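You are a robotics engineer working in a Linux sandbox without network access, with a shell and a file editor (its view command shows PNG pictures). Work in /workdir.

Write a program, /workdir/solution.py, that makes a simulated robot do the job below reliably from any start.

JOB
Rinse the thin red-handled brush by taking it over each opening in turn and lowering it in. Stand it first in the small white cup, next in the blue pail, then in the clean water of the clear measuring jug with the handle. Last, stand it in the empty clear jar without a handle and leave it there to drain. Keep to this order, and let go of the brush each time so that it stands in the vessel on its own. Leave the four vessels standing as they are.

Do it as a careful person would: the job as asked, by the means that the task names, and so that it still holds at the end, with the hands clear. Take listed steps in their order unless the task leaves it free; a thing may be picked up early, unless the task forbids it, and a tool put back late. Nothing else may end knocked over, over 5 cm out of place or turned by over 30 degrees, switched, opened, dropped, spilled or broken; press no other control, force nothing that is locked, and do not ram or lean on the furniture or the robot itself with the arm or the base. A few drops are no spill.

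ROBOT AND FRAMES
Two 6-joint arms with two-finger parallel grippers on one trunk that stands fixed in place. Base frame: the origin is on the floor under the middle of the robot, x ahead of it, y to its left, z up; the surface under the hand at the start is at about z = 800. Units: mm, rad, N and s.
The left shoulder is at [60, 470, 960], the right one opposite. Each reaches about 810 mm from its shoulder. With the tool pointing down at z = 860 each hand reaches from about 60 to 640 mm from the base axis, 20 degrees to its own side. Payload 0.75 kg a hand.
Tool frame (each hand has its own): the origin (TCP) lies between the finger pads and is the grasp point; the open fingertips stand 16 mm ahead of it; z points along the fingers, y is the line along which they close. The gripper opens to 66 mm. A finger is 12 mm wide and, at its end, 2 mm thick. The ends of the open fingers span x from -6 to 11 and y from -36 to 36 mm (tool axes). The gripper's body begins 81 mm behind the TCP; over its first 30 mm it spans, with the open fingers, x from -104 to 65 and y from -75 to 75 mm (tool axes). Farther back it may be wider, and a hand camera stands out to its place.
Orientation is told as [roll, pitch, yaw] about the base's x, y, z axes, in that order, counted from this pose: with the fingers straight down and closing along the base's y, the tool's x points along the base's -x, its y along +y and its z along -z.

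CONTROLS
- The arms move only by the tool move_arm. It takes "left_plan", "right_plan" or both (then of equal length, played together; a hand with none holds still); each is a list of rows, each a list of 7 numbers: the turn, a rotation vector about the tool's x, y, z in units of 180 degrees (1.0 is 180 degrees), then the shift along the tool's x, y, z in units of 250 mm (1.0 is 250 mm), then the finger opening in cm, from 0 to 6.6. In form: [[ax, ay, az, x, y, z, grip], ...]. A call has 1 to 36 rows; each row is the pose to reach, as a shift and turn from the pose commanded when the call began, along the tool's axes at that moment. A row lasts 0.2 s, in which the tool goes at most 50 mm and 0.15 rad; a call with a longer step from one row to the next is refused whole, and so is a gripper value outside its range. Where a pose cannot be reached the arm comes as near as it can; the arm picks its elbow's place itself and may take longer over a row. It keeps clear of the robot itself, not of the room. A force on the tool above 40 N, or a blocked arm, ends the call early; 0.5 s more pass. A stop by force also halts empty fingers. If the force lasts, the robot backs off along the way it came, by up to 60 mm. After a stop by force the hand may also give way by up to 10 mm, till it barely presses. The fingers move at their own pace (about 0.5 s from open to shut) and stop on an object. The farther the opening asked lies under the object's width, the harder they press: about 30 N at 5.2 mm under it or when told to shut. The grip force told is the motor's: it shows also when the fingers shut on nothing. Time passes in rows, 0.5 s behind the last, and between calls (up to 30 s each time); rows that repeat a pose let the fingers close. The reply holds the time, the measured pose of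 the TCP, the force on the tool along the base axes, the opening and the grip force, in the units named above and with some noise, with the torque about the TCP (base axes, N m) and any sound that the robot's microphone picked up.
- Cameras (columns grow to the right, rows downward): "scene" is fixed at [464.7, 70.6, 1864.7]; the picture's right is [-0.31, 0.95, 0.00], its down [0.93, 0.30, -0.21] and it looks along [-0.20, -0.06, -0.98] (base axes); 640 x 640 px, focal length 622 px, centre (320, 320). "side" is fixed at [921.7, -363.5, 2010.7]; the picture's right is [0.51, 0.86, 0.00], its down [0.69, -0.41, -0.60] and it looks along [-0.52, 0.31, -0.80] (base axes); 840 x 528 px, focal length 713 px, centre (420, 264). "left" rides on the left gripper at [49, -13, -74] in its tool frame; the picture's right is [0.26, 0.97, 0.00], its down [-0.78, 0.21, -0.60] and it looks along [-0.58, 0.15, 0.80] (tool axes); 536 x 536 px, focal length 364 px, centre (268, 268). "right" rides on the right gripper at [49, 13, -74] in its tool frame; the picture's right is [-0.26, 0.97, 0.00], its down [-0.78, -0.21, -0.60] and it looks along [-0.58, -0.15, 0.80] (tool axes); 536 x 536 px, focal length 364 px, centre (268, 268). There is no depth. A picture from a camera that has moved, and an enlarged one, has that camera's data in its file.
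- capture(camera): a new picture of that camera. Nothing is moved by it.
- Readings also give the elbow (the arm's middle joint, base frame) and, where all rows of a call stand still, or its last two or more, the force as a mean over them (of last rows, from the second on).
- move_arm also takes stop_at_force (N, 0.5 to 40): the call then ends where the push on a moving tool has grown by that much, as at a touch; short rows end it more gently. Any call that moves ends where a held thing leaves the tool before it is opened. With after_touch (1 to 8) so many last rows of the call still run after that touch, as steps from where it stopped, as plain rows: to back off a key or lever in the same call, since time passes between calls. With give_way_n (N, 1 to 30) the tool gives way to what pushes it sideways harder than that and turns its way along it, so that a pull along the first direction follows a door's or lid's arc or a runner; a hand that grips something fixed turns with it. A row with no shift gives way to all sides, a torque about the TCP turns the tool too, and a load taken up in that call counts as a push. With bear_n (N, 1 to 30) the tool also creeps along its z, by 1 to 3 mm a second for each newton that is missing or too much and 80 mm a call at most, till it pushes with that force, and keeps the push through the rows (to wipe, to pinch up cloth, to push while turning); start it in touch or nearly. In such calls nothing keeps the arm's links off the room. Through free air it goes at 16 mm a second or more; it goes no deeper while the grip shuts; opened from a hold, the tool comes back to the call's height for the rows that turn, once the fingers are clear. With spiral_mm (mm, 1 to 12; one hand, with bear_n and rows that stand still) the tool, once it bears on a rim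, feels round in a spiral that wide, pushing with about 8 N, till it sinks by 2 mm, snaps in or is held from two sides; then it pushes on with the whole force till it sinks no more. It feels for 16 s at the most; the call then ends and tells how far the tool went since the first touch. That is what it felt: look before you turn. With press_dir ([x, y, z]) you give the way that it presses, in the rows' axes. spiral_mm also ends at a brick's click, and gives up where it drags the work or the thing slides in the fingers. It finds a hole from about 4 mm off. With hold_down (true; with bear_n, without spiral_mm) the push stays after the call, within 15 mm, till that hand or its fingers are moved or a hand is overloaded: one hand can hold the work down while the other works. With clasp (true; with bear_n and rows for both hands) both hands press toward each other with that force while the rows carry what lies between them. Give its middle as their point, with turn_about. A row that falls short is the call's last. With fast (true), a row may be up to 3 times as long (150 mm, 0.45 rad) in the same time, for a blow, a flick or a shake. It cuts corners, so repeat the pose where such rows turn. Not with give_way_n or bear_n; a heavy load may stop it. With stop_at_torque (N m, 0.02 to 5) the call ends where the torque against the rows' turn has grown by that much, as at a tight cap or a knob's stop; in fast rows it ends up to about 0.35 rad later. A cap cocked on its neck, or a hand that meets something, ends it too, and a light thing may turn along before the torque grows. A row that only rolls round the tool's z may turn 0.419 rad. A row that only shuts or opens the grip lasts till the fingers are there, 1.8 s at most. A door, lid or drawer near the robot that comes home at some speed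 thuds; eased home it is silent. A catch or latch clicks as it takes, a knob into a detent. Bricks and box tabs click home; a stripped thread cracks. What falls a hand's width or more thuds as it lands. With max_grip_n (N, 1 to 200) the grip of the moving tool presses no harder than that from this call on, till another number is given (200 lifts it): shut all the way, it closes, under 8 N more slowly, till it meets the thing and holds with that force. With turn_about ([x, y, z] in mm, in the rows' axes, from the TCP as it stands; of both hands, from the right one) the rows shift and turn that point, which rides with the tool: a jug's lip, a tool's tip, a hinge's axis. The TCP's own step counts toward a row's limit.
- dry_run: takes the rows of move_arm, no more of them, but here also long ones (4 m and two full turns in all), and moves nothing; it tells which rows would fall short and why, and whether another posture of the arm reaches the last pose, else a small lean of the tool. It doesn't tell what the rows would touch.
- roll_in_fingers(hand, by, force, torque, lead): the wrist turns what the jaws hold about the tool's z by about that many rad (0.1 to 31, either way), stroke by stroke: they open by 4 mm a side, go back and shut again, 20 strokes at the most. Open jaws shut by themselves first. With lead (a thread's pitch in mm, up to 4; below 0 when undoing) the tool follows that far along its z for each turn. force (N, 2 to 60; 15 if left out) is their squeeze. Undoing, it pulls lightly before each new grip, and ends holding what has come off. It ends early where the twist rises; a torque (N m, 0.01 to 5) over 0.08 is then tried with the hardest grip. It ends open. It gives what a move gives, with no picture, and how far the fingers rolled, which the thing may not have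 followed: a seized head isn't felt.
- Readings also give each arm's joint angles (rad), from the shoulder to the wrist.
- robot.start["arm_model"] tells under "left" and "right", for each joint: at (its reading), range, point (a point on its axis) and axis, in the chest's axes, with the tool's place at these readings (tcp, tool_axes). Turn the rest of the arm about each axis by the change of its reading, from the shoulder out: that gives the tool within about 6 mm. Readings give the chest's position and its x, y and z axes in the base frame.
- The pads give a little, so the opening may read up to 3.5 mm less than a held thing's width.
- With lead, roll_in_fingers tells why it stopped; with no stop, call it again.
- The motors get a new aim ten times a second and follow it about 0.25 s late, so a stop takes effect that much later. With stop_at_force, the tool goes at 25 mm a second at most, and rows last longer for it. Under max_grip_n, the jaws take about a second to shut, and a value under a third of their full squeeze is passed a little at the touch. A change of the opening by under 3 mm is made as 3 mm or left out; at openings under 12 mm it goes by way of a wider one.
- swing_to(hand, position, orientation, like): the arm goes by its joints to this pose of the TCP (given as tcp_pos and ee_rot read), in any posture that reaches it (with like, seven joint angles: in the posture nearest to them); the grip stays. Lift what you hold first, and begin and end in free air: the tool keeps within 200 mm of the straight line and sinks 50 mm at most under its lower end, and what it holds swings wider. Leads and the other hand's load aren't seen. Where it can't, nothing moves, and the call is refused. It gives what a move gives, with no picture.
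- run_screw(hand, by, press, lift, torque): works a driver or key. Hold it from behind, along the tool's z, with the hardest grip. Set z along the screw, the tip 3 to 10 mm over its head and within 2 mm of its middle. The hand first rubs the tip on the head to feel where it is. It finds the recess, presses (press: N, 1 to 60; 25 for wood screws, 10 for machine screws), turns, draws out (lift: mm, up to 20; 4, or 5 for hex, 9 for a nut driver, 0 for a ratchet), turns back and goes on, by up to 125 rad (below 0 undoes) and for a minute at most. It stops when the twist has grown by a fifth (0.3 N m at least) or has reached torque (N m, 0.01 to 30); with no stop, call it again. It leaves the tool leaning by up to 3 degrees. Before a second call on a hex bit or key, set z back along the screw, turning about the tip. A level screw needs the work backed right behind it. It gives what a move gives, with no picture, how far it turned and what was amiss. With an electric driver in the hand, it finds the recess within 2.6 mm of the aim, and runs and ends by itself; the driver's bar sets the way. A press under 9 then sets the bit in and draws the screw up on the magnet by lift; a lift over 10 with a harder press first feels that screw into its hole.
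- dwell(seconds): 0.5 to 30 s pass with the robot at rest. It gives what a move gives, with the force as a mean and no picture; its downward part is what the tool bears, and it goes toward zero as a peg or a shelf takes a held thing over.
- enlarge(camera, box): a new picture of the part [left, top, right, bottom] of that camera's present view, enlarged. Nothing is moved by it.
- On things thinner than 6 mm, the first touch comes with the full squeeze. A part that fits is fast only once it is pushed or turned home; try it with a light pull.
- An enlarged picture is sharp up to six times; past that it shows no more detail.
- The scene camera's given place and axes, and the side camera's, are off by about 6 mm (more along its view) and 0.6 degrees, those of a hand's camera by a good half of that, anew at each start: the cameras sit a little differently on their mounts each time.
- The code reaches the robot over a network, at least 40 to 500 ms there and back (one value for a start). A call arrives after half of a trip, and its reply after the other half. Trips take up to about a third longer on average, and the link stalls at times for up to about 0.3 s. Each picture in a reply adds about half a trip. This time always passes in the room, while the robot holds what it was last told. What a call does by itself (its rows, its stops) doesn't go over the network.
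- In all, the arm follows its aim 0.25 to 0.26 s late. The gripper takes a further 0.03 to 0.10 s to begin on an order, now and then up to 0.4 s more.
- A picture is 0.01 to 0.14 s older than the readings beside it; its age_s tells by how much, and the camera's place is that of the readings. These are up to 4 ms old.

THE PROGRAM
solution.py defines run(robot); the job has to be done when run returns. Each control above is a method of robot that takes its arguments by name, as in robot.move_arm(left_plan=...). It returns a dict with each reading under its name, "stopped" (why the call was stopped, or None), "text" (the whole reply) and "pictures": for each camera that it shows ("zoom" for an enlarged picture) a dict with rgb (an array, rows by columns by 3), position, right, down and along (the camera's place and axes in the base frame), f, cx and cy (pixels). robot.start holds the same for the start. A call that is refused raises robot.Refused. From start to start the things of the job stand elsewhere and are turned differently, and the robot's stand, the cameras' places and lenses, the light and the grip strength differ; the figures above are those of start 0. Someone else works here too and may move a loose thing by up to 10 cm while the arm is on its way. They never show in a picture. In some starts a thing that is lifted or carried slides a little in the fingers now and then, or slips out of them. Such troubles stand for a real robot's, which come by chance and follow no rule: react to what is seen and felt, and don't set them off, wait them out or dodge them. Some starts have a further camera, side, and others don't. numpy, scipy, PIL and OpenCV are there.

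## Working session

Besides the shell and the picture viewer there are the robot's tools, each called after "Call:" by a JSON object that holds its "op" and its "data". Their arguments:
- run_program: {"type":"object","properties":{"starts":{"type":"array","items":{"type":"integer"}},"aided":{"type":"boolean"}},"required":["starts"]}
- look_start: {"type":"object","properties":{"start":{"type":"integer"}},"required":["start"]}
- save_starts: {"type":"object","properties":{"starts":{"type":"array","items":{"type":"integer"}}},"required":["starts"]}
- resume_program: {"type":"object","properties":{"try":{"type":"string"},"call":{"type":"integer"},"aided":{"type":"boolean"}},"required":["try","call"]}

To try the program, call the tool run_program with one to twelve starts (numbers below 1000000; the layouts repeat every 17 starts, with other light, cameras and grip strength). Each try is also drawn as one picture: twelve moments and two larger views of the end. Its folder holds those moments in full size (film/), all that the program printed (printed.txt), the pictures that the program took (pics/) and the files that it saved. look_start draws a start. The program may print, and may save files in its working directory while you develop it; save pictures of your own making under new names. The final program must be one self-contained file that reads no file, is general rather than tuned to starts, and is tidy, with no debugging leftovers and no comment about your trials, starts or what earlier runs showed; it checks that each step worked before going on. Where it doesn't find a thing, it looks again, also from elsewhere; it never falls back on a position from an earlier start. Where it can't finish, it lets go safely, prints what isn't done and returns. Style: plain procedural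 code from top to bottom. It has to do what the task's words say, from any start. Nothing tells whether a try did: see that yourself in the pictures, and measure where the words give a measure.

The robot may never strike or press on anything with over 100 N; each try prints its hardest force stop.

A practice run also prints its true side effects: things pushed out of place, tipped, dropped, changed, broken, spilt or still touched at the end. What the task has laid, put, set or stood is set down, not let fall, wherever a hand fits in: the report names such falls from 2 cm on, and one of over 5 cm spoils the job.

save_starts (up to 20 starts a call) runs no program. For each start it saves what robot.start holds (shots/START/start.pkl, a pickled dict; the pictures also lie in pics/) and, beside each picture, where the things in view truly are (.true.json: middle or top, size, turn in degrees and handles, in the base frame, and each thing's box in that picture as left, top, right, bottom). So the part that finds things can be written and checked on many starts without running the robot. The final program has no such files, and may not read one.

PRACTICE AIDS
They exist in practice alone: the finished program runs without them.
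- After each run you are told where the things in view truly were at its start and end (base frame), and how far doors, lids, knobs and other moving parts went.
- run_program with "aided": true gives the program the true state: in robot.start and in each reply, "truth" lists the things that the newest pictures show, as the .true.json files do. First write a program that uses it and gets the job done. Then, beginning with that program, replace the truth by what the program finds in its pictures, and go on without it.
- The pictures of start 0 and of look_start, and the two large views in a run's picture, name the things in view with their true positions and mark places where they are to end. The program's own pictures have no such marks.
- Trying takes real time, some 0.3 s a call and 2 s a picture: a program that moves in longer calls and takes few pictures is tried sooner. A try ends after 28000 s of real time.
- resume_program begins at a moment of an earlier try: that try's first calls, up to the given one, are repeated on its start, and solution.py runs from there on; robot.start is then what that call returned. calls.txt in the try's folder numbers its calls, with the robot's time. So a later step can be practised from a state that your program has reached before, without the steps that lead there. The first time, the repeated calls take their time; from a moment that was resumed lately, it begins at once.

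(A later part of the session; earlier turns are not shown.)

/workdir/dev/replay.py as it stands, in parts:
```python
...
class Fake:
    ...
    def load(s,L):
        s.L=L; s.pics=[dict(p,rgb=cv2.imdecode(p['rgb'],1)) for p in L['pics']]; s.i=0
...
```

```bash
cd /workdir; sed -n 1,260p src/d_see.py
```

```text
# ---------------------------------------------------------------- pictures
# Pixels and directions in a picture are complex numbers: column + 1j * row.

def edge_keys(pixel, normal, fold):
    direction = normal ** fold * (6 if fold == 2 else 40)
    return np.c_[pixel.real, pixel.imag, direction.real, direction.imag]


def find_edges(image, floor, blur, fold, allowed=True):
    """Edge points of an image, and a blurred map of their directions. With fold 1, the bright side matters."""
    rows, columns = image.shape[:2]
    gy, gx = np.gradient(cv2.GaussianBlur(image, (0, 0), 1.1).reshape(rows, columns, -1), axis=(0, 1))
    tensor = ((gx + 1j * gy) ** 2).mean(2)
    strength, angle = np.abs(tensor) ** 0.5, np.angle(tensor) / 2
    nx, ny = np.cos(angle), np.sin(angle)
    x, y = np.meshgrid(np.arange(columns, dtype=np.float32), np.arange(rows, dtype=np.float32))
    ahead, behind = (cv2.remap(strength, x + k * nx, y + k * ny, cv2.INTER_LINEAR) for k in (1, -1))
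    noise = np.percentile(strength, 35) + floor
    keep = allowed & (strength > ahead) & (strength >= behind) & (strength > 2.5 * noise)
    keep &= (x > 2) & (y > 2) & (x < columns - 3) & (y < rows - 3)
    normal = (nx + 1j * ny)[keep]
    pixel = (x + 1j * y)[keep] + 0.5 + 0.5j + normal * (ahead - behind)[keep] / (2 * strength - ahead - behind)[keep] / 2
    normal *= np.where((gx[..., 0] * nx + gy[..., 0] * ny)[keep] > 0, -1, 1)
    weight = 1 / (1 + (4 * noise / strength[keep]) ** 2)
    field = np.zeros((rows, columns, 2), np.complex64)
    field[keep] = normal[:, None] ** [-2, -4] * weight[:, None] * 1.25 * blur
    return dict(pixel=pixel, normal=normal, weight=weight, fold=fold, tree=cKDTree(edge_keys(pixel, normal, fold)),
                field=cv2.GaussianBlur(field.view(np.float32), (0, 0), blur).view(np.complex64))


def free_pixels(view, brightness, arms):
    """Where the dark arms do not block the view."""
    near = np.zeros(brightness.shape, np.uint8)
    for arm in arms:
        p, R = true_pose(arm)
        shapes = [p + ((FINGER_CORNERS + [0, arm["width"] / 2, 0]) * [1, side, 1]) @ R.T for side in (-1, 1)]
        if np.linalg.norm(p - view["C"]) > 120:
            shapes += [P + (radius + 8) * grid(*[[-1, 1]] * 3) for P, radius, _ in zip(*arm_balls(arm, arm["q"], arm["width"]))]
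        for P in shapes:
            pixel, depth, _ = project(view, P, P)
            if depth.min() > 3:
                cv2.fillConvexPoly(near, cv2.convexHull(np.c_[pixel.real, pixel.imag].astype(np.int32)), 1)
    return ~maximum_filter((maximum_filter(near, 9) > 0) & (brightness < 0.55 * np.percentile(brightness, 92)), 7)


def make_view(picture, C, R, distance, arms=()):
    """A picture taken from C with axes R, prepared for finding things at about the given distance."""
    rgb = picture["rgb"].astype(np.float32)
    r, g, b = np.moveaxis(rgb, 2, 0)
    tint = np.minimum(r - g, r - 2 * g + b) / (r + g + b + 30)
    redness = np.clip((tint - 0.06) / 0.2, 0, 1)
    scale = picture["f"] / distance
    bare = (g > 110) & (maximum_filter(cv2.blur(tint, (3, 3)), 2 * int(np.clip(2.5 * scale, 1, 8)) + 1) < 0.045)
    view = dict(C=C, R=R, f=picture["f"], centre=picture["cx"] + 1j * picture["cy"], fix=np.zeros(6), redness=redness, bare=bare)
    free = free_pixels(view, g, arms)
    return dict(view, free=free, any=find_edges(np.log(rgb + 25), 3e-4, np.clip(2 * scale, 1.2, 4), 2, free),
                red=find_edges(redness, 0.015, np.clip(3 * scale, 1.5, 12), 1))


def corrected(view, fix):
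    """The view with its camera shifted and turned by six numbers."""
    return dict(view, C=view["C"] + fix[:3] - view["fix"][:3], fix=fix.copy(),
                R=from_rotvec(fix[3:]) @ from_rotvec(-view["fix"][3:]) @ view["R"])


def camera_pose(picture):
    axes = np.array([picture["right"], picture["down"], picture["along"]]).T
    return np.array(picture["position"], float), Rotation.from_matrix(axes).as_matrix()


def project(view, P, T):
    """Pixels, depths and normals in the picture of edge points P with tangents T."""
    d, t = (P - view["C"]) @ view["R"], T @ view["R"]
    depth = np.maximum(d[..., 2], 1e-3)
    u = (d[..., 0] + 1j * d[..., 1]) / depth
    normal = t[..., 1] - 1j * t[..., 0] + 1j * u * t[..., 2]
    return u * view["f"] + view["centre"], depth, normal / (np.abs(normal) + 1e-9)


def sight_lines(view, pixel):
    u = (pixel - view["centre"]) / view["f"]
    return np.c_[u.real, u.imag, np.ones(len(u))] @ view["R"].T


def in_picture(view, pixel, margin=0):
    rows, columns = view["redness"].shape
    return (np.abs(pixel.real - columns / 2) < columns / 2 + margin) & (np.abs(pixel.imag - rows / 2) < rows / 2 + margin)


def sample(view, image, pixel):
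    """Values of an image at these pixels; outside of it, those of its corner."""
    pixel = pixel * in_picture(view, pixel)
    return image[pixel.imag.astype(int), pixel.real.astype(int)]


def edge_score(view, kind, P, T):
    """For each model edge point, from about 0 to 1, how well the picture shows such an edge there."""
    pixel, _, normal = project(view, P, T)
    field, z = sample(view, view[kind]["field"], pixel), normal * normal
    return np.clip(((field[..., 0] + field[..., 1] * z) * z).real, -0.3, 1) * in_picture(view, pixel)


def match_edges(edges, pixel, normal, tolerance):
    """Distance to the nearest like edge along each normal, and how far to trust that match."""
    if not len(edges["pixel"]):
        return np.zeros((2, len(pixel)))
    nearest = edges["tree"].query(edge_keys(pixel, normal, edges["fold"]))[1]
    gap = (edges["pixel"][nearest] - pixel) * normal.conj()
    alike = np.abs(np.angle((edges["normal"][nearest] * normal.conj()) ** edges["fold"])) < 0.65
    trust = alike * (np.abs(gap) < 2.5 * tolerance + 2) * edges["weight"][nearest]
    return np.array([gap.real, trust / (1 + (gap.real / tolerance) ** 2) ** 2])


# ---------------------------------------------------------------- outlines

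def vessel_rings(name, spacing):
    """Points and tangents along the rim, foot and water line of a vessel that stands at the origin."""
    v = VESSELS[name]
    rings = [(v["height"], v["inner"]), (v["height"], v["outer"]), (0, v["foot"])] + [v["water"]] * bool(v["water"])
    z, r, a = np.array([(z, r, a) for z, r in rings for a in z + r + np.arange(0, 2 * np.pi, spacing / r)]).T
    return np.c_[r * np.cos(a), r * np.sin(a), TABLE + z], np.c_[-np.sin(a), np.cos(a), 0 * a]


def vessel_outline(name, xy, C):
    v = VESSELS[name]
    P, T = vessel_rings(name, 5)
    flare, offset = (v["inner"] + 2 - v["foot"]) / v["height"], C[:2] - xy
    cosine = (v["foot"] + flare * (C[2] - TABLE)) / np.linalg.norm(offset)
    for side in (-1, 1) if cosine < 0.9 else ():
        a = np.arctan2(offset[1], offset[0]) + side * np.arccos(cosine)
        out, z = np.array([np.cos(a), np.sin(a), 0]), np.arange(8, v["height"] - 12, 7.0)[:, None]
        P = np.vstack([P, (v["foot"] + flare * z) * out + (TABLE + z) * UP])
        T = np.vstack([T, np.tile(UP + flare * out, (len(z), 1))])
    return P + np.r_[xy, 0], T


def brush_outline(C, butt, axis, count=24):
    """Points, tangents and stations along both flanks and across both ends of the red handle, as seen from C."""
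    s = np.r_[np.tile(np.linspace(5, HANDLE_LENGTH - 5, count), 2), [0] * (count // 6), [HANDLE_LENGTH] * (count // 6)]
    sign = np.repeat([1, -1, 1, -1], [count, count, count // 6, count // 6])[:, None]
    flank = ((s > 0) & (s < HANDLE_LENGTH))[:, None]
    axis = axis[..., None, :]
    middle = butt[..., None, :] + s[:, None] * axis
    across = unit(np.cross(axis, middle - C))
    facing = np.cross(axis, across) * np.where(sign < 0, 1, -np.sign((axis * (middle - C)).sum(-1, keepdims=True)))
    P = middle + brush_radius(s)[:, None] * np.where(flank, sign * across, facing)
    return P, sign * np.where(flank, axis, across), s


def hidden(places, P, C):
    """Which points lie behind the wall, or under the water, of a vessel that cannot be seen through."""
    result = np.zeros(len(P), bool)
    for name, xy in places.items():
        v = VESSELS[name]
        if v["clear"]:
            continue
        z = P[:, 2:] + (TABLE + v["height"] - P[:, 2:]) * np.linspace(0, 1, 10)
        along = np.clip((z - P[:, 2:]) / (C[2] - P[:, 2:]), 0, 1)[..., None]
        radius = np.linalg.norm(P[:, None, :2] + along * (C[:2] - P[:, None, :2]) - xy, axis=2)
        inside = radius < np.interp(z - TABLE, [0, v["height"]], [v["foot"] - 1.5, v["inner"] + 1])
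        sunk = P[:, 2] < TABLE + v["water"][0] - 1
        result |= (P[:, 2] < TABLE + v["height"] - 1) & inside.any(1) & (sunk | ~inside.all(1))
    return result


def outlines(C, places, brush):
    """Visible edge points and tangents of all things, and each point's share in the four vessels, butt and bristles."""
    parts = []
    for name, xy in places.items():
        P, T = vessel_outline(name, xy, C)
        parts.append((P, T, np.tile(np.eye(6)[ORDER.index(name)], (len(P), 1))))
    if brush is not None:
        P, T, s = brush_outline(C, *brush)
        parts.append((P, T, np.c_[np.zeros((len(s), 4)), 1 - s / BRUSH_LENGTH, s / BRUSH_LENGTH]))
    P, T, share = (np.vstack(part) for part in zip(*parts))
    visible = ~hidden(places, P, C)
    return P[visible], T[visible], share[visible]


# ---------------------------------------------------------------- fitting

def brush_ties(views, places, brush):
    """What is known of the brush beforehand, as weighted linear conditions on the moves of cameras, vessels and its ends."""
    ties = []

    def tie(station, direction, move, doubt, other=None, share=None):
        row = np.zeros(6 * len(views) + 18)
        row[-6:] = np.outer([1 - station / BRUSH_LENGTH, station / BRUSH_LENGTH], direction).ravel()
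        if other is not None:
            row[other:other + len(share)] = -share
        ties.append(np.r_[row, move] / doubt)

    butt, axis = brush
    holders = [i for i, view in enumerate(views) if view["holder"] is not None]
    name = vessel_holding(places, brush)
    tie(BRUSH_LENGTH, axis, 0, 0.1, -6, axis)
    if holders:
        view = views[holders[0]]
        for station, doubts in ((0, (3, 1.2, 3)), (BRUSH_LENGTH, (5, 2.5, 5))):
            for direction, doubt in zip((view["R"] @ view["holder"]["mount"][1].T).T, doubts):
                carried = np.r_[direction, np.cross(butt + station * axis - view["C"], direction)]
                tie(station, direction, -carried @ view["fix"], doubt, 6 * holders[0], carried)
    elif is_lying(brush):
        tie(0, UP, LYING - butt[2], 0.6)
        tie(BRUSH_LENGTH, UP, LYING - tip_of(brush)[2], 0.6)
    elif name:
        v = VESSELS[name]
        station = (TABLE + v["height"] - butt[2]) / axis[2]
        offset = butt + station * axis - np.r_[places[name], TABLE + v["height"]]
        outward = unit(unit(offset) - (unit(offset) @ axis) * axis)
        gap = (v["inner"] * unit(offset) - offset) @ outward - brush_radius(station)
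        tie(station, outward, gap, 2.5, 6 * len(views) + 3 * ORDER.index(name), outward)
        tie(BRUSH_LENGTH, UP, FLOOR - tip_of(brush)[2], 1.0)
    return np.array(ties)[:, :-1], np.array(ties)[:, -1]


def adjust(views, places, play, brush=None):
    """Moves cameras, vessels and brush, each within its doubt, until the outlines lie on the edges in the pictures.

    The unknowns are six per camera, three per vessel and per end of the brush, and how thick it looks in each view."""
    first, last = 6 * len(views), 6 * len(views) + 18
    doubts = np.concatenate([view["doubt"] for view in views] + [[play, play, 0.01] * 4, [8] * 6, [0.5] * len(views)])
    A, b = np.diag(1 / doubts), np.zeros(len(doubts))
    if brush is not None:
        rows, moves = brush_ties(views, places, brush)
        A, b = np.vstack([A, np.pad(rows, ((0, 0), (0, len(views))))]), np.r_[b, moves]
    x = np.concatenate([view["fix"] for view in views] + [np.zeros(18 + len(views))])
    models = [outlines(view["C"], places, brush) for view in views]
    support, visible = np.zeros((len(views), 5)), np.zeros(len(views))
    for loose, spare in ((7, 10), (6, 7), (5, 5), (4, 3), (3, 1.5), (2, 0.7), (2, 0.3), (1.5, 0.2), (1.5, 0.2)):
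        H, g = A.T @ A, A.T @ (b - A @ x)
        for i, (P, T, share) in enumerate(models):
            view = corrected(views[i], x[6 * i:6 * i + 6])
            P = P + share @ x[first:last].reshape(6, 3)
            pixel, depth, normal = project(view, P, T)
            red, scale = share[:, 4:].any(1), depth / view["f"]
            seen = in_picture(view, pixel) & (red | sample(view, view["free"], pixel))
            pixel = pixel + red * x[last + i] * normal / scale
            tolerance = loose * np.hypot(0.6 * scale, 0.3) + spare * red
            match = np.zeros((2, len(P)))
            for kind, k in (("any", seen & ~red), ("red", seen & red)):
                match[:, k] = match_edges(view[kind], pixel[k], normal[k], tolerance[k] / scale[k])
            skew = ((pixel - view["centre"]) * normal.conj()).real / view["f"]
            plane = np.c_[normal.real, normal.imag, -skew * seen] @ view["R"].T
            J = np.zeros((len(P), len(x)))
            J[:, 6 * i:6 * i + 6] = -np.c_[plane, np.cross(P - view["C"], plane)]
            J[:, first:last] = (share[:, :, None] * plane[:, None]).reshape(-1, 18)
            J[:, last + i] = red
            weighted = J.T * match[1] / (2 * tolerance ** 2)
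            H += weighted @ J
            g += weighted @ (match[0] * scale)
            support[i], visible[i] = match[1] @ np.c_[share[:, :4], red], np.sum(seen & ~red)
        x += np.linalg.solve(H, g)
    moves = x[first:last].reshape(6, 3)
    views = [corrected(view, x[6 * i:6 * i + 6]) for i, view in enumerate(views)]
    places = {name: xy + moves[ORDER.index(name), :2] for name, xy in places.items()}
    if brush is not None:
        brush = brush[0] + moves[4], unit(BRUSH_LENGTH * brush[1] + moves[5] - moves[4])
```

```bash
cd /workdir; sed -n 260,500p src/d_see.py; cat dev/foot.py; cat dev/brief.py; cat dev/sheet.py; ls runs
```

```text
        brush = brush[0] + moves[4], unit(BRUSH_LENGTH * brush[1] + moves[5] - moves[4])
        support[:, 4] -= [denial(view, places, brush) for view in views]
    return dict(views=views, places=places, brush=brush, support=support, visible=visible, strain=np.sum((A @ x - b) ** 2))


def denial(view, places, brush):
    """How much of the red handle ought to show where the picture is bright and has no red."""
    P = brush[0] + np.linspace(2, HANDLE_LENGTH - 2, 48)[:, None] * brush[1]
    pixel = project(view, P, brush[1])[0]
    clarity = np.clip(np.abs(np.gradient(pixel)) - 0.8, 0, 1)
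    return clarity @ (sample(view, view["bare"], pixel) & in_picture(view, pixel) & ~hidden(places, P, view["C"]))


def grid(*axes):
    return np.stack(np.meshgrid(*axes, indexing="ij"), -1).reshape(-1, len(axes))


def in_batches(function, items):
    return np.concatenate([function(items[i:i + 1000]) for i in range(0, len(items), 1000)])


def register(view, places):
    """Finds how a hand's camera is really turned, from where the vessels show in its picture."""
    P, T, _ = outlines(view["C"], places, None)
    near = np.flatnonzero(in_picture(view, project(view, P, T)[0], 30))
    near = near[::len(near) // 150 + 1]
    span = 2.5 * view["doubt"][3]
    pans, rolls = np.arange(-span, span, 0.008), np.linspace(-0.7 * span, 0.7 * span, 7)
    turns = grid(pans, pans, rolls) @ view["R"].T
    score = in_batches(lambda w: edge_score(dict(view, R=from_rotvec(w) @ view["R"]), "any", P[near], T[near]).sum(1), turns)
    peaks = np.flatnonzero(score == maximum_filter(score.reshape(len(pans), len(pans), -1), 3).ravel())
    starts = [np.zeros(3)] + list(turns[peaks[np.argsort(-score[peaks])[:4]]])
    fits = [adjust([corrected(view, np.r_[0, 0, 0, w])], places, 1.0) for w in starts]
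    return max(fits, key=lambda fit: fit["support"].sum() - 1.5 * fit["strain"])["views"][0]


def calibrate_mount(start, hand, picture):
    """Finds where the camera really sits on the hand, from the tips of the open fingers in two of its pictures."""
    arm, pictures = make_arm(start, hand), (start["pictures"][hand], picture)
    C, R = camera_pose(pictures[0])
    C, R = arm["R"].T @ (C - arm["p"]), arm["R"].T @ R
    t = np.linspace(0.12, 0.88, 12)[:, None]
    corners = FINGER_CORNERS + [0, arm["width"] / 2, 0]
    lines = [(corners[i] * [1, side, 1], corners[j] * [1, side, 1]) for side in (-1, 1) for i, j in ((0, 1), (0, 2), (1, 3))]
    P, T = np.vstack([a + t * (b - a) for a, b in lines]), np.vstack([0 * t + b - a for a, b in lines])
    for span, distance in ((9.0, 200), (1.6, 500)):
        offsets = grid(*[np.linspace(-span, span, 17)] * 3)
        score = sum(edge_score(make_view(shot, C + offsets[:, None], R, distance), "any", P, T).mean(1) for shot in pictures)
        weight = np.exp((score - score.max()) * 40 - (offsets ** 2).sum(1) / 50)
        C = C + weight @ offsets / weight.sum()
    return C, R


def vessel_scores(views, name, spots):
    P, T = vessel_rings(name, VESSELS[name]["outer"] / 4.5)
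    return sum(in_batches(lambda xy: edge_score(view, "any", P + np.c_[xy, 0 * xy[:, 0]][:, None], T).mean(1), spots)
               for view in views)


def find_vessels(views, places):
    """Searches the table for vessels not yet found, and round the others in case they have been moved."""
    finds, places = [], dict(places)
    for name in ORDER:
        spots, now = grid(*(np.arange(low, high, 2.5) for low, high in WORK_AREA)), 0
        if name in places:
            spots = spots[np.linalg.norm(spots - places[name], axis=1) < 120]
            now = vessel_scores(views, name, places[name][None])[0]
        if now < 0.3 + 0.2 * len(views):
            score = vessel_scores(views, name, spots)
            finds += [(score[k], name, spots[k]) for k in np.flatnonzero(score > max(1.25 * now + 0.1, 0.26 + 0.1 * len(views)))]
    settled = {name: xy for name, xy in places.items() if name not in [find[1] for find in finds]}
    for _, name, xy in sorted(finds, key=lambda find: -find[0]):
        if name not in settled and all(np.linalg.norm(xy - settled[other]) > VESSELS[name]["foot"] + VESSELS[other]["foot"]
                                       for other in settled):
            settled[name] = xy
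    return {**places, **settled}


def leaning_brush(places, name, azimuth, toe, gap=0.0):
    """Butt and axis of a brush with its bristles past a vessel's middle by toe, and a gap between shaft and rim."""
    v = VESSELS[name]
    rise, run = TABLE + v["height"] - FLOOR, toe + v["inner"] - gap
    slant = np.hypot(run, rise)
    axis = attitude(azimuth, np.arctan2(run, rise) - np.arcsin(brush_radius(BRUSH_LENGTH - slant) / slant), 0)[..., 2]
    tip = np.r_[places[name], FLOOR] - np.stack([toe * np.cos(azimuth), toe * np.sin(azimuth), 0 * azimuth], -1)
    return tip - BRUSH_LENGTH * axis, axis


def loose_poses(view, places):
    """Butts and axes of the lying brushes, and of the propped ones, that would show as a thin red streak in the picture."""
    count, labels, stats, _ = cv2.connectedComponentsWithStats((view["redness"] > 0.5).astype(np.uint8))
    heights = np.arange(LYING, TABLE + 200, 4)
    poses = [np.zeros((0, 6))]
    for k in np.flatnonzero(stats[1:, 4] > 25) + 1:
        pixels = np.argwhere(labels == k)[:, ::-1] + 0.5
        _, spread, directions = np.linalg.svd(pixels - pixels.mean(0), full_matrices=False)
        if spread[0] < 4 * spread[1]:
            continue
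        t = (pixels - pixels.mean(0)) @ directions[0]
        rays = sight_lines(view, (pixels.mean(0) + np.outer([t.min() - 0.5, t.max() + 0.5], directions[0])) @ [1, 1j])
        ends = view["C"] + rays[:, None] * ((heights - view["C"][2]) / rays[:, 2:])[..., None]
        for a, b in (ends, ends[::-1]):
            i, j = np.nonzero(np.abs(np.linalg.norm(a[:, None] - b, axis=2) - HANDLE_LENGTH) < 2.5)
            flat = unit(b[0] - a[0])
            poses += [np.c_[a[i], unit(b[j] - a[i])], np.r_[a[0], flat], np.r_[b[0] - HANDLE_LENGTH * flat, flat]]
    poses = np.vstack(poses)
    middle = poses[:, :3] + 100 * poses[:, 3:]
    able = ((middle[:, :2] > WORK_AREA[:, 0]) & (middle[:, :2] < WORK_AREA[:, 1])).all(1)
    B = brush_points(poses[:, :3], poses[:, 3:])
    low, high = B[..., 2].min(1), B[..., 2].max(1)
    propped = (low > TABLE - 3) & (high > TABLE + 30) & ((low < TABLE + 12) | (high - low < 45))
    return poses[able & (high < LYING + 1) & (low > LYING - 1)], poses[able & propped & (gap_to_vessels(places, B).min(1) < 10)]


def brush_guesses(world, views):
    """The likeliest pose of the brush for each way it may be: in the hand, in a vessel, lying or propped."""
    families = [np.split(np.vstack(part), 2, axis=1) for part in zip(*(loose_poses(view, world["places"]) for view in views))]
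    for name in world["places"]:
        azimuth, toe = grid(np.radians(np.arange(0, 360, 2.0)), VESSELS[name]["corner"] * np.linspace(0.2, 1, 5)).T
        families.append(leaning_brush(world["places"], name, azimuth, toe))
    for arm in world["arms"].values():
        if arm["held"] is not None:
            pivot, slide = grid(np.arange(-0.8, 0.8, 0.025), np.arange(-21, 46, 3.0)).T
            pads = np.array([FINGER_X, 0, 10])
            axes = turn(1, pivot) @ arm["held"][1]
            butts = pads + turn(1, pivot) @ (arm["held"][0] - pads) + slide[:, None] * axes
            p, R = true_pose(arm)
            families = [(p + butts @ R.T, axes @ R.T)]
    guesses = []
    for butts, axes in families:
        if len(butts):
            score = sum(edge_score(view, "red", *brush_outline(view["C"], butts, axes, 12)[:2]).mean(1) for view in views)
            guesses.append((score.max(), butts[score.argmax()], axes[score.argmax()]))
    best = max([score for score, _, _ in guesses], default=0)
    guesses = [(butt, axis) for score, butt, axis in guesses if score > max(0.2, 0.6 * best)]
    return guesses + [(butt + HANDLE_LENGTH * axis, -axis) for butt, axis in guesses if is_lying((butt, axis))]


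def is_lying(brush):
    return max(brush[0][2], tip_of(brush)[2]) < LYING + 8


def vessel_holding(places, brush):
    """The vessel in which the brush stands with its bristles on the floor, or None."""
    for name, xy in places.items() if brush is not None else ():
        tip = tip_of(brush)
        if tip[2] < FLOOR + 12 and brush[1][2] < -0.4 and np.linalg.norm(tip[:2] - xy) < VESSELS[name]["foot"] + 3:
            return name
    return None


def take_view(robot, world, focus, camera, C, R, doubt, holder):
    """A view from a camera believed to be at C, enlarged round the points in focus where that shows more."""
    lens = robot.start["pictures"][camera]
    size = np.array(lens["rgb"].shape[1::-1])
    d = (np.array(focus or [[430, 0, TABLE + 60]]) - C) @ R
    distance = np.linalg.norm(d.mean(0))
    pixels = d[:, :2] / np.maximum(d[:, 2:], 1) * lens["f"] + [lens["cx"], lens["cy"]]
    half = np.ptp(pixels, axis=0).max() / 2 + 150 * lens["f"] / distance
    if focus and half < 0.43 * size.min():
        middle = np.clip((pixels.min(0) + pixels.max(0)) / 2, half, size - half)
        picture = robot.enlarge(camera=camera, box=[int(v) for v in (*middle - half, *middle + half)])["pictures"]["zoom"]
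    else:
        picture = robot.capture(camera=camera)["pictures"][camera]
    return dict(make_view(picture, C, R, distance, world["arms"].values()), doubt=np.repeat(doubt, 3), holder=holder)


def locate_hands(world, views):
    """Takes the hands' true poses from their cameras, and with them the pose of a brush that is held."""
    for arm, view in zip(world["arms"].values(), views[1:]):
        R = view["R"] @ arm["mount"][1].T
        arm.update(shift=view["C"] - R @ arm["mount"][0] - arm["p"], twist=R @ arm["R"].T)


def expected_brush(world):
    held = [held_brush(arm) for arm in world["arms"].values() if arm["held"] is not None]
    return held[0] if held else world["brush"]


def look(robot, world, focus=None):
    """Brings vessels, brush and hands up to date from all three cameras. Returns whether all is much as expected."""
    first, before = not world["places"], world["places"]
    reply = robot.dwell(seconds=0.5)
    cameras = [("scene", *world["scene"], (7.0, 0.01) if first else (0.7, 0.0007), None)]
    for arm in world["arms"].values():
        note_readings(arm, reply)
        change = max(arm["unsure"], min(1, np.abs(arm["q"] - arm["seen_at"]).max() / 0.8))
        error = tool_error(arm) + min(1, change) * (usual_error(arm) - tool_error(arm))
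        arm.update(shift=error[:3], twist=from_rotvec(error[3:]))
        p, R = true_pose(arm)
        doubt = (0.8 + 2.7 * change, 0.003 + 0.02 * change)
        cameras.append((arm["name"], p + R @ arm["mount"][0], R @ arm["mount"][1], doubt, None if arm["held"] is None else arm))
    views = [take_view(robot, world, focus, *camera) for camera in cameras]
    expected = expected_brush(world)
    steady = [view is views[0] or view["doubt"][3] < 0.006 for view in views]
    places = find_vessels([view for view, still in zip(views, steady) if still], before)
    if not places:
        return False
    views = [view if still else register(view, places) for view, still in zip(views, steady)]
    world["places"] = places = find_vessels(views, places)
    locate_hands(world, views)
    play = 10.0 if first else 2.0
    guesses = [(expected_brush(world), 6)] * (expected is not None) + [(guess, 0) for guess in brush_guesses(world, views)]
    fit, best = None, BRUSH_SUPPORT
    for guess, favour in guesses:
        trial = adjust(views, places, play, guess)
        likely = any(view["holder"] for view in views) or is_lying(trial["brush"]) or vessel_holding(places, trial["brush"])
        merit = trial["support"][:, 4].sum() - 0.5 * trial["strain"] + favour - (0 if likely else 10)
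        if merit > best:
            fit, best = trial, merit
    fit = fit or adjust(views, places, play)
    views, places, brush = fit["views"], fit["places"], fit["brush"]
    world.update(places=places, brush=brush, scene=(views[0]["C"], views[0]["R"]))
    world["seen"] = [key for key, xy in places.items() if vessel_scores(views, key, xy[None])[0] > VESSEL_EVIDENCE]
    locate_hands(world, views)
    for arm, matched, visible in zip(world["arms"].values(), fit["support"][1:, :4].sum(1), fit["visible"][1:]):
        sure = matched > max(40, 0.27 * visible)
        if sure and (arm["unsure"] or np.abs(arm["q"] - arm["seen_at"]).max() > 0.2):
            arm["errors"].append(np.c_[error_map(arm), tool_error(arm)])
        arm.update(seen_at=arm["q"], unsure=0 if sure else 0.6)
        if arm["held"] is not None and brush is not None:
            p, R = true_pose(arm)
            arm["held"] = (brush[0] - p) @ R, brush[1] @ R
    if brush is None or expected is None or len(before) < len(places):
        return False
    shifts = [brush[0] - expected[0], tip_of(brush) - tip_of(expected)] + [places[key] - before[key] for key in places]
    return max(map(np.linalg.norm, shifts)) < 15


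def look_closely(robot, world, name=None):
    """A look that takes in the ends of the brush and the named vessel."""
    brush = expected_brush(world)
    focus = [] if brush is None else [brush[0], tip_of(brush)]
    return look(robot, world, focus + ([np.r_[world["places"][name], TABLE + 50]] if name else []))


# ======== dev footer
import pickle, time, traceback
np.set_printoptions(precision=1, suppress=True, linewidth=220)
_NM={'mixing cup':'cup','water pail':'pail','measuring jug':'jug','clear water jar':'jar'}
_S=dict(truth={}, clock=0, n=0, calls=0, pics=[], reply=None, fits=[])
_out=open('log.txt','w')
def _p(*a):
    print('%3d %5.1f'%(_S['calls'],_S['clock']),*a,file=_out,flush=True)
def _truexy():
    o={}
    for t in _S['truth'].values():
        if t['name'] in _NM:
            c=np.array(t['centre'][:2]); a=np.radians(t['yaw'])
            if _NM[t['name']]=='jug':
                d=np.array(t['handles'][0][:2])-c; c=c-15*d/np.linalg.norm(d)
            if _NM[t['name']]=='pail': c=c+2*np.array([np.sin(a),-np.cos(a)])
            o[_NM[t['name']]]=c
    return o
def _truebrush():
    t=_S['truth'].get('red round brush')
    if t:
        a=np.radians(t['yaw']); c=np.array(t['centre']); h=t['foot_top_z'][1]-t['foot_top_z'][0]
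        tl=np.arcsin(np.clip(h/210.24,0,1))-0.048 if h>22 else 0.
        ax=np.array([np.cos(a)*np.cos(tl),np.sin(a)*np.cos(tl),-np.sin(tl)])
        return c-105*ax, ax
class _Spy:
    def __init__(s,r): s.r=r; s.start=r.start; s.Refused=r.Refused
    def __getattr__(s,k):
        def f(**kw):
            rep=getattr(s.r,k)(**kw); _S['calls']+=1
            _S['clock']=rep.get('clock',_S['clock'])
            for t in rep.get('truth') or []: _S['truth'][t['name']]=t
            if rep.get('stopped'): _p('STOPPED',k,rep['stopped'],'|',rep['text'][:300].replace('\n',' '))
            if k in('capture','enlarge'): _S['pics']+=list(rep['pictures'].values())
            else: _S['reply']=rep
            return rep
        return f
_look,_adjust=look,adjust
def adjust(views,*a):
    r=_adjust(views,*a)
    if len(views)>1: _S['fits'].append(r)
    return r
def look(robot,world,focus=None):
    _S.update(pics=[],fits=[],truth={}); t0=time.process_time(); import copy; w0=copy.deepcopy(world)
    ok=_look(robot,world,focus); _S['n']+=1
    pickle.dump(dict(world=w0,focus=focus,reply={k:v for k,v in _S['reply'].items() if k!='pictures'},truth=_S['truth'],pics=[dict(p,rgb=cv2.imencode('.png',p['rgb'])[1]) for p in _S['pics']]),open('look%02d.pkl'%_S['n'],'wb'))
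    fit=[f for f in _S['fits'] if f['places'] is world['places']]
    if not fit: _p('LOOK',_S['n'],'nothing'); return ok
    views,places,brush,sup,strain=[fit[0][k] for k in ('views','places','brush','support','strain')]
    msg='LOOK %d %s t%.1f sup %s brush %s others %s strain %d'%(_S['n'],ok,time.process_time()-t0,sup[:,:4].round().astype(int).tolist(),sup[:,4].round().astype(int).tolist(),[int(f['support'][:,4].sum()) for f in _S['fits'] if f is not fit[0]],strain)
    msg+=' vis %s seen %s'%(fit[0]['visible'].astype(int),','.join(world['seen']))
    for n in places:
        if n in w0['places'] and np.linalg.norm(places[n]-w0['places'][n])>2.5: msg+=' MOVED %s %s'%(n,places[n]-w0['places'][n])
    for (h,a),v in zip(world['arms'].items(),views[1:]):
        if np.abs(a['q']-w0['arms'][h]['seen_at']).max()>.01: msg+='\n            %s fix %s'%(h,v['fix']*[1,1,1,57,57,57])
        if a['held'] is not None: msg+=' held %s %.0f tipshift %s w %.1f'%(a['held'][0],np.degrees(np.arctan2(a['held'][1][0],a['held'][1][2])),tip_of(a['held'])-tip_of(w0['arms'][h]['held']),a['width'])
    tb,tx=_truebrush(),_truexy()
    if brush is not None:
        msg+='\n            tip %s lean %.0f in %s'%(tip_of(brush),np.degrees(lean_of(brush[1])[1]),vessel_holding(places,brush))
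        if tb is not None and tx:
            n=min(tx,key=lambda n:np.linalg.norm(tx[n]-tip_of(tb)[:2])); g=np.r_[places.get(n,tx[n])-tx[n],0]
            msg+=' ERR butt %s tip %s gauge %s truetip %s'%(brush[0]-tb[0]-g,tip_of(brush)-tip_of(tb)-g,g[:2],tip_of(tb)-np.r_[tx[n],800])
    _p(msg)
    tiles=[]
    for pic,v in zip(_S['pics'],views):
        im=np.ascontiguousarray(pic['rgb']).copy(); P,T,sh=outlines(v['C'],places,brush)
        for p,s in zip(project(v,P,T)[0],sh):
            if abs(p)<2000: cv2.circle(im,(int((p.real-.5)*16),int((p.imag-.5)*16)),14,(0,255,0) if s[4]>0 else (255,255,0),-1,cv2.LINE_AA,4)
        tiles.append(cv2.resize(im,(536,536),interpolation=cv2.INTER_AREA))
    cv2.imwrite('look%02d.jpg'%_S['n'],np.hstack(tiles)[...,::-1])
    return ok
def _wrap(name,show):
    f=globals()[name]
    def g(*a,**k):
        t0=time.process_time(); r=f(*a,**k); m=show(r,*a,**k)
        if m: _p(name,m,'t%.1f'%(time.process_time()-t0) if time.process_time()-t0>1 else '')
        return r
    globals()[name]=g
_wrap('slide_to',lambda r,rb,arm,p,R,*a,**k:'%s err %s %.1f deg F %s'%(r,true_pose(arm)[0]-p,np.degrees(np.linalg.norm(to_rotvec(true_pose(arm)[1].T@R))),np.array(_S['reply'][arm['name']+'_ft_force']).round()))
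_wrap('travel',lambda r,rb,w,arm,q:'%s %s q %s err %s margin %.0f'%(arm['name'],r,q,arm['p']-forward(arm,q)[0],_S['margin']))
_wrap('route_margin',lambda r,*a:_S.update(margin=r))
_wrap('set_fingers',lambda r,rb,arm,o:'%s %s %.1f F %s'%(arm['name'],r,arm['width'],np.array(_S['reply'][arm['name']+'_ft_force']).round()) if o==0 else '')
_wrap('plan_pick',lambda r,w,t,o:'%s: %s'%(t,r and '%s station %.0f angle %.0f roll %.0f'%(r[0]['name'],(np.array([3,0,7])-r[1][0])@r[1][1],np.degrees(np.arcsin(r[1][1][0])),np.degrees(r[2]))))
_wrap('plan_stance',lambda r,w,arm,n,o:'%s: %s'%(n,r if r is None else r*[57.3,1,57.3]))
_wrap('feel_down',lambda r,rb,arm,p,R:'ends %s'%(true_pose(arm)[0]-p))
_wrap('survey',lambda r,*a:str(r))
_wrap('plan_lay_down',lambda r,*a:str(r[0]))
_wrap('transfer',lambda r,rb,w,t:'=========== %s %s'%(t,r))
_run=run
def run(robot):
    try: _run(_Spy(robot))
    except Exception: _p(traceback.format_exc()); raise
import sys,re
def brief(d):
    t=open(d+'/log.txt').read().replace('\n            ',' | ')
    print('#####',d)
    for l in t.split('\n'):
        keep=False
        if 'LOOK' in l:
            m=re.search(r'ERR butt \[(.*?)\] tip \[(.*?)\]',l)
            e=max(abs(float(v)) for g in m.groups() for v in g.split()) if m else 0
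            mv=[max(abs(float(v)) for v in g.split()) for g in re.findall(r'MOVED \w+ \[(.*?)\]',l)]
            ts=[max(abs(float(v)) for v in g.split()) for g in re.findall(r'tipshift \[(.*?)\]',l)]
            keep=(' False ' in l and 'LOOK 1 ' not in l) or e>6 or max(mv+[0])>5 or max(ts+[0])>8
            l=re.sub(r'sup \[\[.*?\]\] ','',l); l=re.sub(r'gauge \[.*?\] ','',l); l=re.sub(r' t\d+\.\d ',' ',l)
            if '-v' not in sys.argv: l=re.sub(r'\| (left|right) fix \[.*?\] ','',l)
        elif 'STOPPED' in l: keep=True; l=l[:130]
        elif 'plan_' in l or 'feel_down' in l or 'survey' in l or 'transfer' in l or 'Error' in l: keep=True
        elif 'travel' in l: keep='False' in l or float(l.split('margin')[1].split()[0])<-1
        elif 'slide_to' in l:
            m=re.search(r'err \[(.*?)\]',l); keep=max(abs(float(v)) for v in m.group(1).split())>5
        elif 'set_fingers' in l: keep=not 5<float(l.split()[5])<10
        if keep: print(re.sub(r' +',' ',l).replace('[ ','['))
for d in sys.argv[1:]:
    if d!='-v': brief(d)
import sys,cv2,numpy as np
d=sys.argv[1]; ims=[cv2.imread(f'{d}/look{int(n):02d}.jpg') for n in sys.argv[2:]]
for im,n in zip(ims,sys.argv[2:]): cv2.putText(im,n,(5,25),0,0.9,(0,0,255),2)
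cv2.imwrite('/workdir/dev/a.png',np.vstack(ims))
002_start0
003_start0
003_start3
003_start8
004_start0
005_start0
006_start0
006_start3
007_start100
007_start101
007_start102
007_start103
007_start104
007_start105
007_start106
007_start107
007_start108
007_start109
007_start110
007_start111
008_start0
009_start1
009_start2
009_start3
009_start4
009_start5
009_start6
009_start7
009_start8
010_start1012
010_start1013
010_start1014
010_start1015
010_start1016
010_start1017
010_start1018
010_start1019
010_start1020
010_start1021
010_start1022
010_start1026
011_start2000
011_start2001
011_start2002
011_start2003
011_start2004
011_start2005
011_start2006
011_start2007
011_start2008
011_start2009
011_start2010
011_start2011
```

```bash
cd /workdir; ls runs/011_start2000 | head -80; cat runs/011_start2000/printed.txt; tail -5 runs/011_start2000/calls.txt; ls runs/011_start2000/pics | head; cat runs/011_start2000/log.txt | cut -c1-260 | sed -n 1,60p
```

```text
calls.txt
film
film.png
log.txt
look01.jpg
look01.pkl
look02.jpg
look02.pkl
look03.jpg
look03.pkl
look04.jpg
look04.pkl
look05.jpg
look05.pkl
look06.jpg
look06.pkl
look07.jpg
look07.pkl
look08.jpg
look08.pkl
look09.jpg
look09.pkl
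look10.jpg
look10.pkl
look11.jpg
look11.pkl
look12.jpg
look12.pkl
look13.jpg
look13.pkl
look14.jpg
look14.pkl
look15.jpg
look15.pkl
look16.jpg
look16.pkl
look17.jpg
look17.pkl
look18.jpg
look18.pkl
look19.jpg
look19.pkl
look20.jpg
look20.pkl
look21.jpg
look21.pkl
look22.jpg
look22.pkl
look23.jpg
look23.pkl
look24.jpg
look24.pkl
look25.jpg
look25.pkl
look26.jpg
look26.pkl
look27.jpg
look27.pkl
look28.jpg
look28.pkl
look29.jpg
look29.pkl
look30.jpg
look30.pkl
look31.jpg
look31.pkl
look32.jpg
look32.pkl
look33.jpg
look33.pkl
look34.jpg
look34.pkl
look35.jpg
look35.pkl
look36.jpg
look36.pkl
pics
printed.txt
solution.py
Done: the brush has stood in the cup, the pail and the jug, and is left in the jar.
231 390.6 s move_arm
232 391.6 s dwell
233 391.7 s capture
234 392.0 s capture
235 392.3 s capture
000_left.json
000_left.png
000_right.json
000_right.png
000_scene.json
000_scene.png
000_side.json
000_side.png
002_right.json
002_right.png
  1   4.4 travel right True q [-0.4  0.1  1.3  0.6  2.  -1.8] err [ 0.7 -1.5 -1.4] margin 2 
  3   9.8 travel left True q [ 0.4  0.1  1.3 -0.6  2.   1.8] err [ 0.9  0.8 -1.4] margin 226 
  8  12.0 LOOK 1 False t8.5 sup [[71, 224, 135, 101], [45, 136, 77, 65], [43, 128, 104, 48]] brush [48, 47, 13] others [74] strain 13 vis [942 740 893] seen jug,pail,cup,jar
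            right fix [-5.4 -4.7  1.4  2.5 -2.9 -2. ]
            left fix [ 4.4 11.6  3.9 -2.4  0.5 -2. ]
            tip [301.4 -13.1 804.6] lean 90 in None
  8  12.0 survey True t10.8
  8  12.0 plan_pick cup: right station 94 angle 80 roll 180 t2.0
  9  35.7 travel left True q [-0.2 -0.   1.4 -0.5  1.6  1.2] err [-1.2  0.6 -1.5] margin 143 
 13  36.7 LOOK 2 True t2.9 sup [[71, 226, 84, 100], [51, 135, 80, 64], [37, 108, 15, 30]] brush [48, 47, 34] others [128, 86] strain 4 vis [846 738 567] seen jug,pail,cup,jar
            left fix [ 2.3  1.6 -1.9 -0.8  0.5 -0.1]
            tip [301.6 -13.2 804.7] lean 90 in None
 16  48.2 travel right True q [0.9 0.3 1.8 0.2 1.  2.3] err [ 0.8 -0.7 -0.6] margin 17 
 20  49.4 LOOK 3 True t2.9 sup [[69, 142, 0, 4], [0, 0, 0, 0], [45, 92, 8, 22]] brush [28, 53, 46] others [127, 53] strain 2 vis [296   0 395] seen pail,cup
            right fix [ 0.5  1.2  1.5  0.2 -0.1  0.4]
            tip [301.4 -11.8 804.7] lean 90 in None
 21  55.0 slide_to True err [-0.5  0.5  1. ] 0.4 deg F [3. 2. 6.] 
 25  56.1 LOOK 4 True t2.3 sup [[67, 145, 0, 11], [0, 0, 0, 0], [46, 84, 8, 21]] brush [20, 47, 43] others [111, 70] strain 1 vis [298   0 398] seen pail,cup
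            right fix [ 0.6  0.1 -0.2  0.  -0.2  0.2]
            tip [301.3 -11.4 804.8] lean 90 in None
 26  60.3 slide_to True err [0.  2.2 0.8] 0.4 deg F [ -8. -11.   2.] 
 27  61.9 slide_to True err [-0.2 -0.6 -0.7] 0.3 deg F [2. 4. 6.] 
 28  63.2 slide_to True err [1.6 1.3 1.4] 0.3 deg F [ -9. -10.   3.] 
 29  64.6 slide_to True err [ 1.   0.1 -1. ] 0.1 deg F [2. 2. 6.] 
 30  66.0 slide_to True err [ 0.5  0.3 -0.6] 0.2 deg F [ 5.  5. 10.] 
 31  67.3 slide_to True err [0.7 0.3 2.4] 0.4 deg F [ 0. -3. 13.] 
 32  68.7 slide_to True err [0.7 0.3 5.4] 0.4 deg F [ 0. -3. 16.] 
 33  70.3 slide_to True err [-1.1 -1.5 -1.2] 0.3 deg F [ 7. 10. -8.] 
 33  70.3 feel_down ends [-0.4 -1.2 -0.8] 
 34  71.3 set_fingers right True 8.8 F [10. 10.  1.] 
 35  73.0 slide_to True err [-0.2  1.2 -0.8] 0.3 deg F [ -0.  -2. -10.] 
 36  75.6 slide_to True err [-1.6 -0.5 -1.1] 0.3 deg F [ -2.   0. -11.] 
 40  76.7 LOOK 5 True t3.4 sup [[101, 123, 0, 0], [0, 0, 0, 0], [46, 71, 0, 0]] brush [19, 45, 13] others [72] strain 2 vis [281   0 280] seen pail,cup
            right fix [ 0.5  1.   0.6  0.3 -0.1  0.3] held [-89.2   0.1  -1.1] 81 tipshift [ 1.8 -0.6 -2.3] w 8.8
            tip [297.1 -39.1 917.5] lean 91 in None
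 40  76.7 plan_stance cup: [285.   6. 210.] 
 41  85.1 travel right True q [ 0.8  0.3  1.6 -1.1  1.3  2.1] err [-1.2 -0.8  3.3] margin 1 
 45  86.2 LOOK 6 True t3.6 sup [[64, 86, 0, 0], [0, 0, 0, 0], [44, 53, 0, 0]] brush [30, 30, 24] others [78] strain 2 vis [185   0 263] seen pail,cup
            right fix [ 1.8 -0.4  0.8 -0.2  0.1  0.4] held [-90.2   0.9  -0.3] 81 tipshift [-0.8 -0.4 -0.8] w 8.8
            tip [ 472.8 -222.8  902.8] lean 28 in None
 46  91.6 slide_to True err [-0.3  0.4 -3. ] 0.3 deg F [-10. -14.  -3.] 
 47  94.8 slide_to True err [-0.6 -0.7 -2.5] 0.4 deg F [2. 3. 5.] 
 51  95.9 LOOK 7 True t4.6 sup [[11, 61, 0, 0], [6, 0, 0, 0], [45, 65, 0, 0]] brush [38, 33, 18] others [82] strain 3 vis [ 84  17 289] seen pail,cup
            right fix [-0.2  2.2 -1.7  0.2  0.1  0.2] held [-89.3   1.1  -0.9] 81 tipshift [ 0.8 -0.3  0.2] w 8.8
            tip [ 473.2 -201.1  820.8] lean 27 in None
 52 102.3 slide_to True err [-0.8 -0.6 -1.4] 0.4 deg F [1. 4. 5.] 
 56 103.4 LOOK 8 True t4.5 sup [[5, 60, 0, 0], [19, 0, 0, 0], [46, 84, 0, 0]] brush [37, 32, 17] others [86] strain 1 vis [ 75  39 294] seen pail,cup
            right fix [ 1.   0.9 -1.5  0.  -0.2 -0. ] held [-89.5   1.3  -0.9] 81 tipshift [-0.1 -0.1 -1.2] w 8.8
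            tip [ 474.6 -201.6  800.7] lean 27 in cup
 58 111.5 slide_to True err [-0.5 -0.9 -0.3] 0.7 deg F [  0.  -3. -10.] 
 63 115.2 LOOK 9 True t3.0 sup [[53, 68, 0, 0], [20, 0, 0, 0], [50, 76, 0, 0]] brush [49, 31, 34] others [113, 114] strain 2 vis [146  37 311] seen pail,cup
            right fix [ 0.8  0.8 -0.  -0.1  0.1  0.6]
            tip [ 471.7 -192.9  802.9] lean 35 in cup
 63 115.2 transfer =========== cup True t40.5
 63 115.2 plan_pick pail: right station 35 angle 15 roll 180 t1.9
 64 128.4 travel left True q [ 0.4  0.   1.3 -0.5  1.9  1.8] err [-0.6 -0.7 -0.2] margin 141 
 68 129.5 LOOK 10 True t3.4 sup [[30, 232, 133, 105], [19, 0, 0, 0], [42, 130, 109, 44]] brush [47, 33, 22] others [101, 103] strain 3 vis [861  36 832] seen jug,pail,cup,jar
            left fix [ 1.9  0.8 -2.1 -0.2  0.3 -0.2]
            tip [ 471.3 -191.1  802.3] lean 37 in cup
 71 140.0 travel right True q [0.2 0.4 1.1 0.3 1.6 1.5] err [ 0.4 -0.3 -0.1] margin 2 
```

```bash
cd /workdir; cat > dev/stands.py <<'E'
# sheet of the raw pictures after each release: one row per run, per vessel the scene zoom and the best hand picture
import sys,re,pickle,cv2,numpy as np
rows=[]
for d in sys.argv[1:]:
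    t=open(d+'/log.txt').read().split('\n'); n=0; tiles=[]
    for l in t:
        m=re.search(r'LOOK (\d+)',l)
        if m: n=int(m.group(1))
        m=re.search(r'transfer =+ (\w+) True',l)
        if m:
            D=pickle.load(open(f'{d}/look{n:02d}.pkl','rb'))
            im=cv2.imdecode(D['pics'][0]['rgb'],1)[...,::-1]
            im=np.ascontiguousarray(cv2.resize(im,(330,330),interpolation=cv2.INTER_AREA))
            cv2.putText(im,d.split('start')[1]+' '+m.group(1),(4,16),0,0.55,(255,0,0),2)
            tiles.append(im)
    tiles+=[np.zeros((330,330,3),np.uint8)]*(5-len(tiles))
    rows.append(np.hstack(tiles[:5]))
cv2.imwrite('/workdir/dev/a.png',np.vstack(rows))
E
python dev/stands.py runs/011_start200[0-3]
```

```text
(no output)
```

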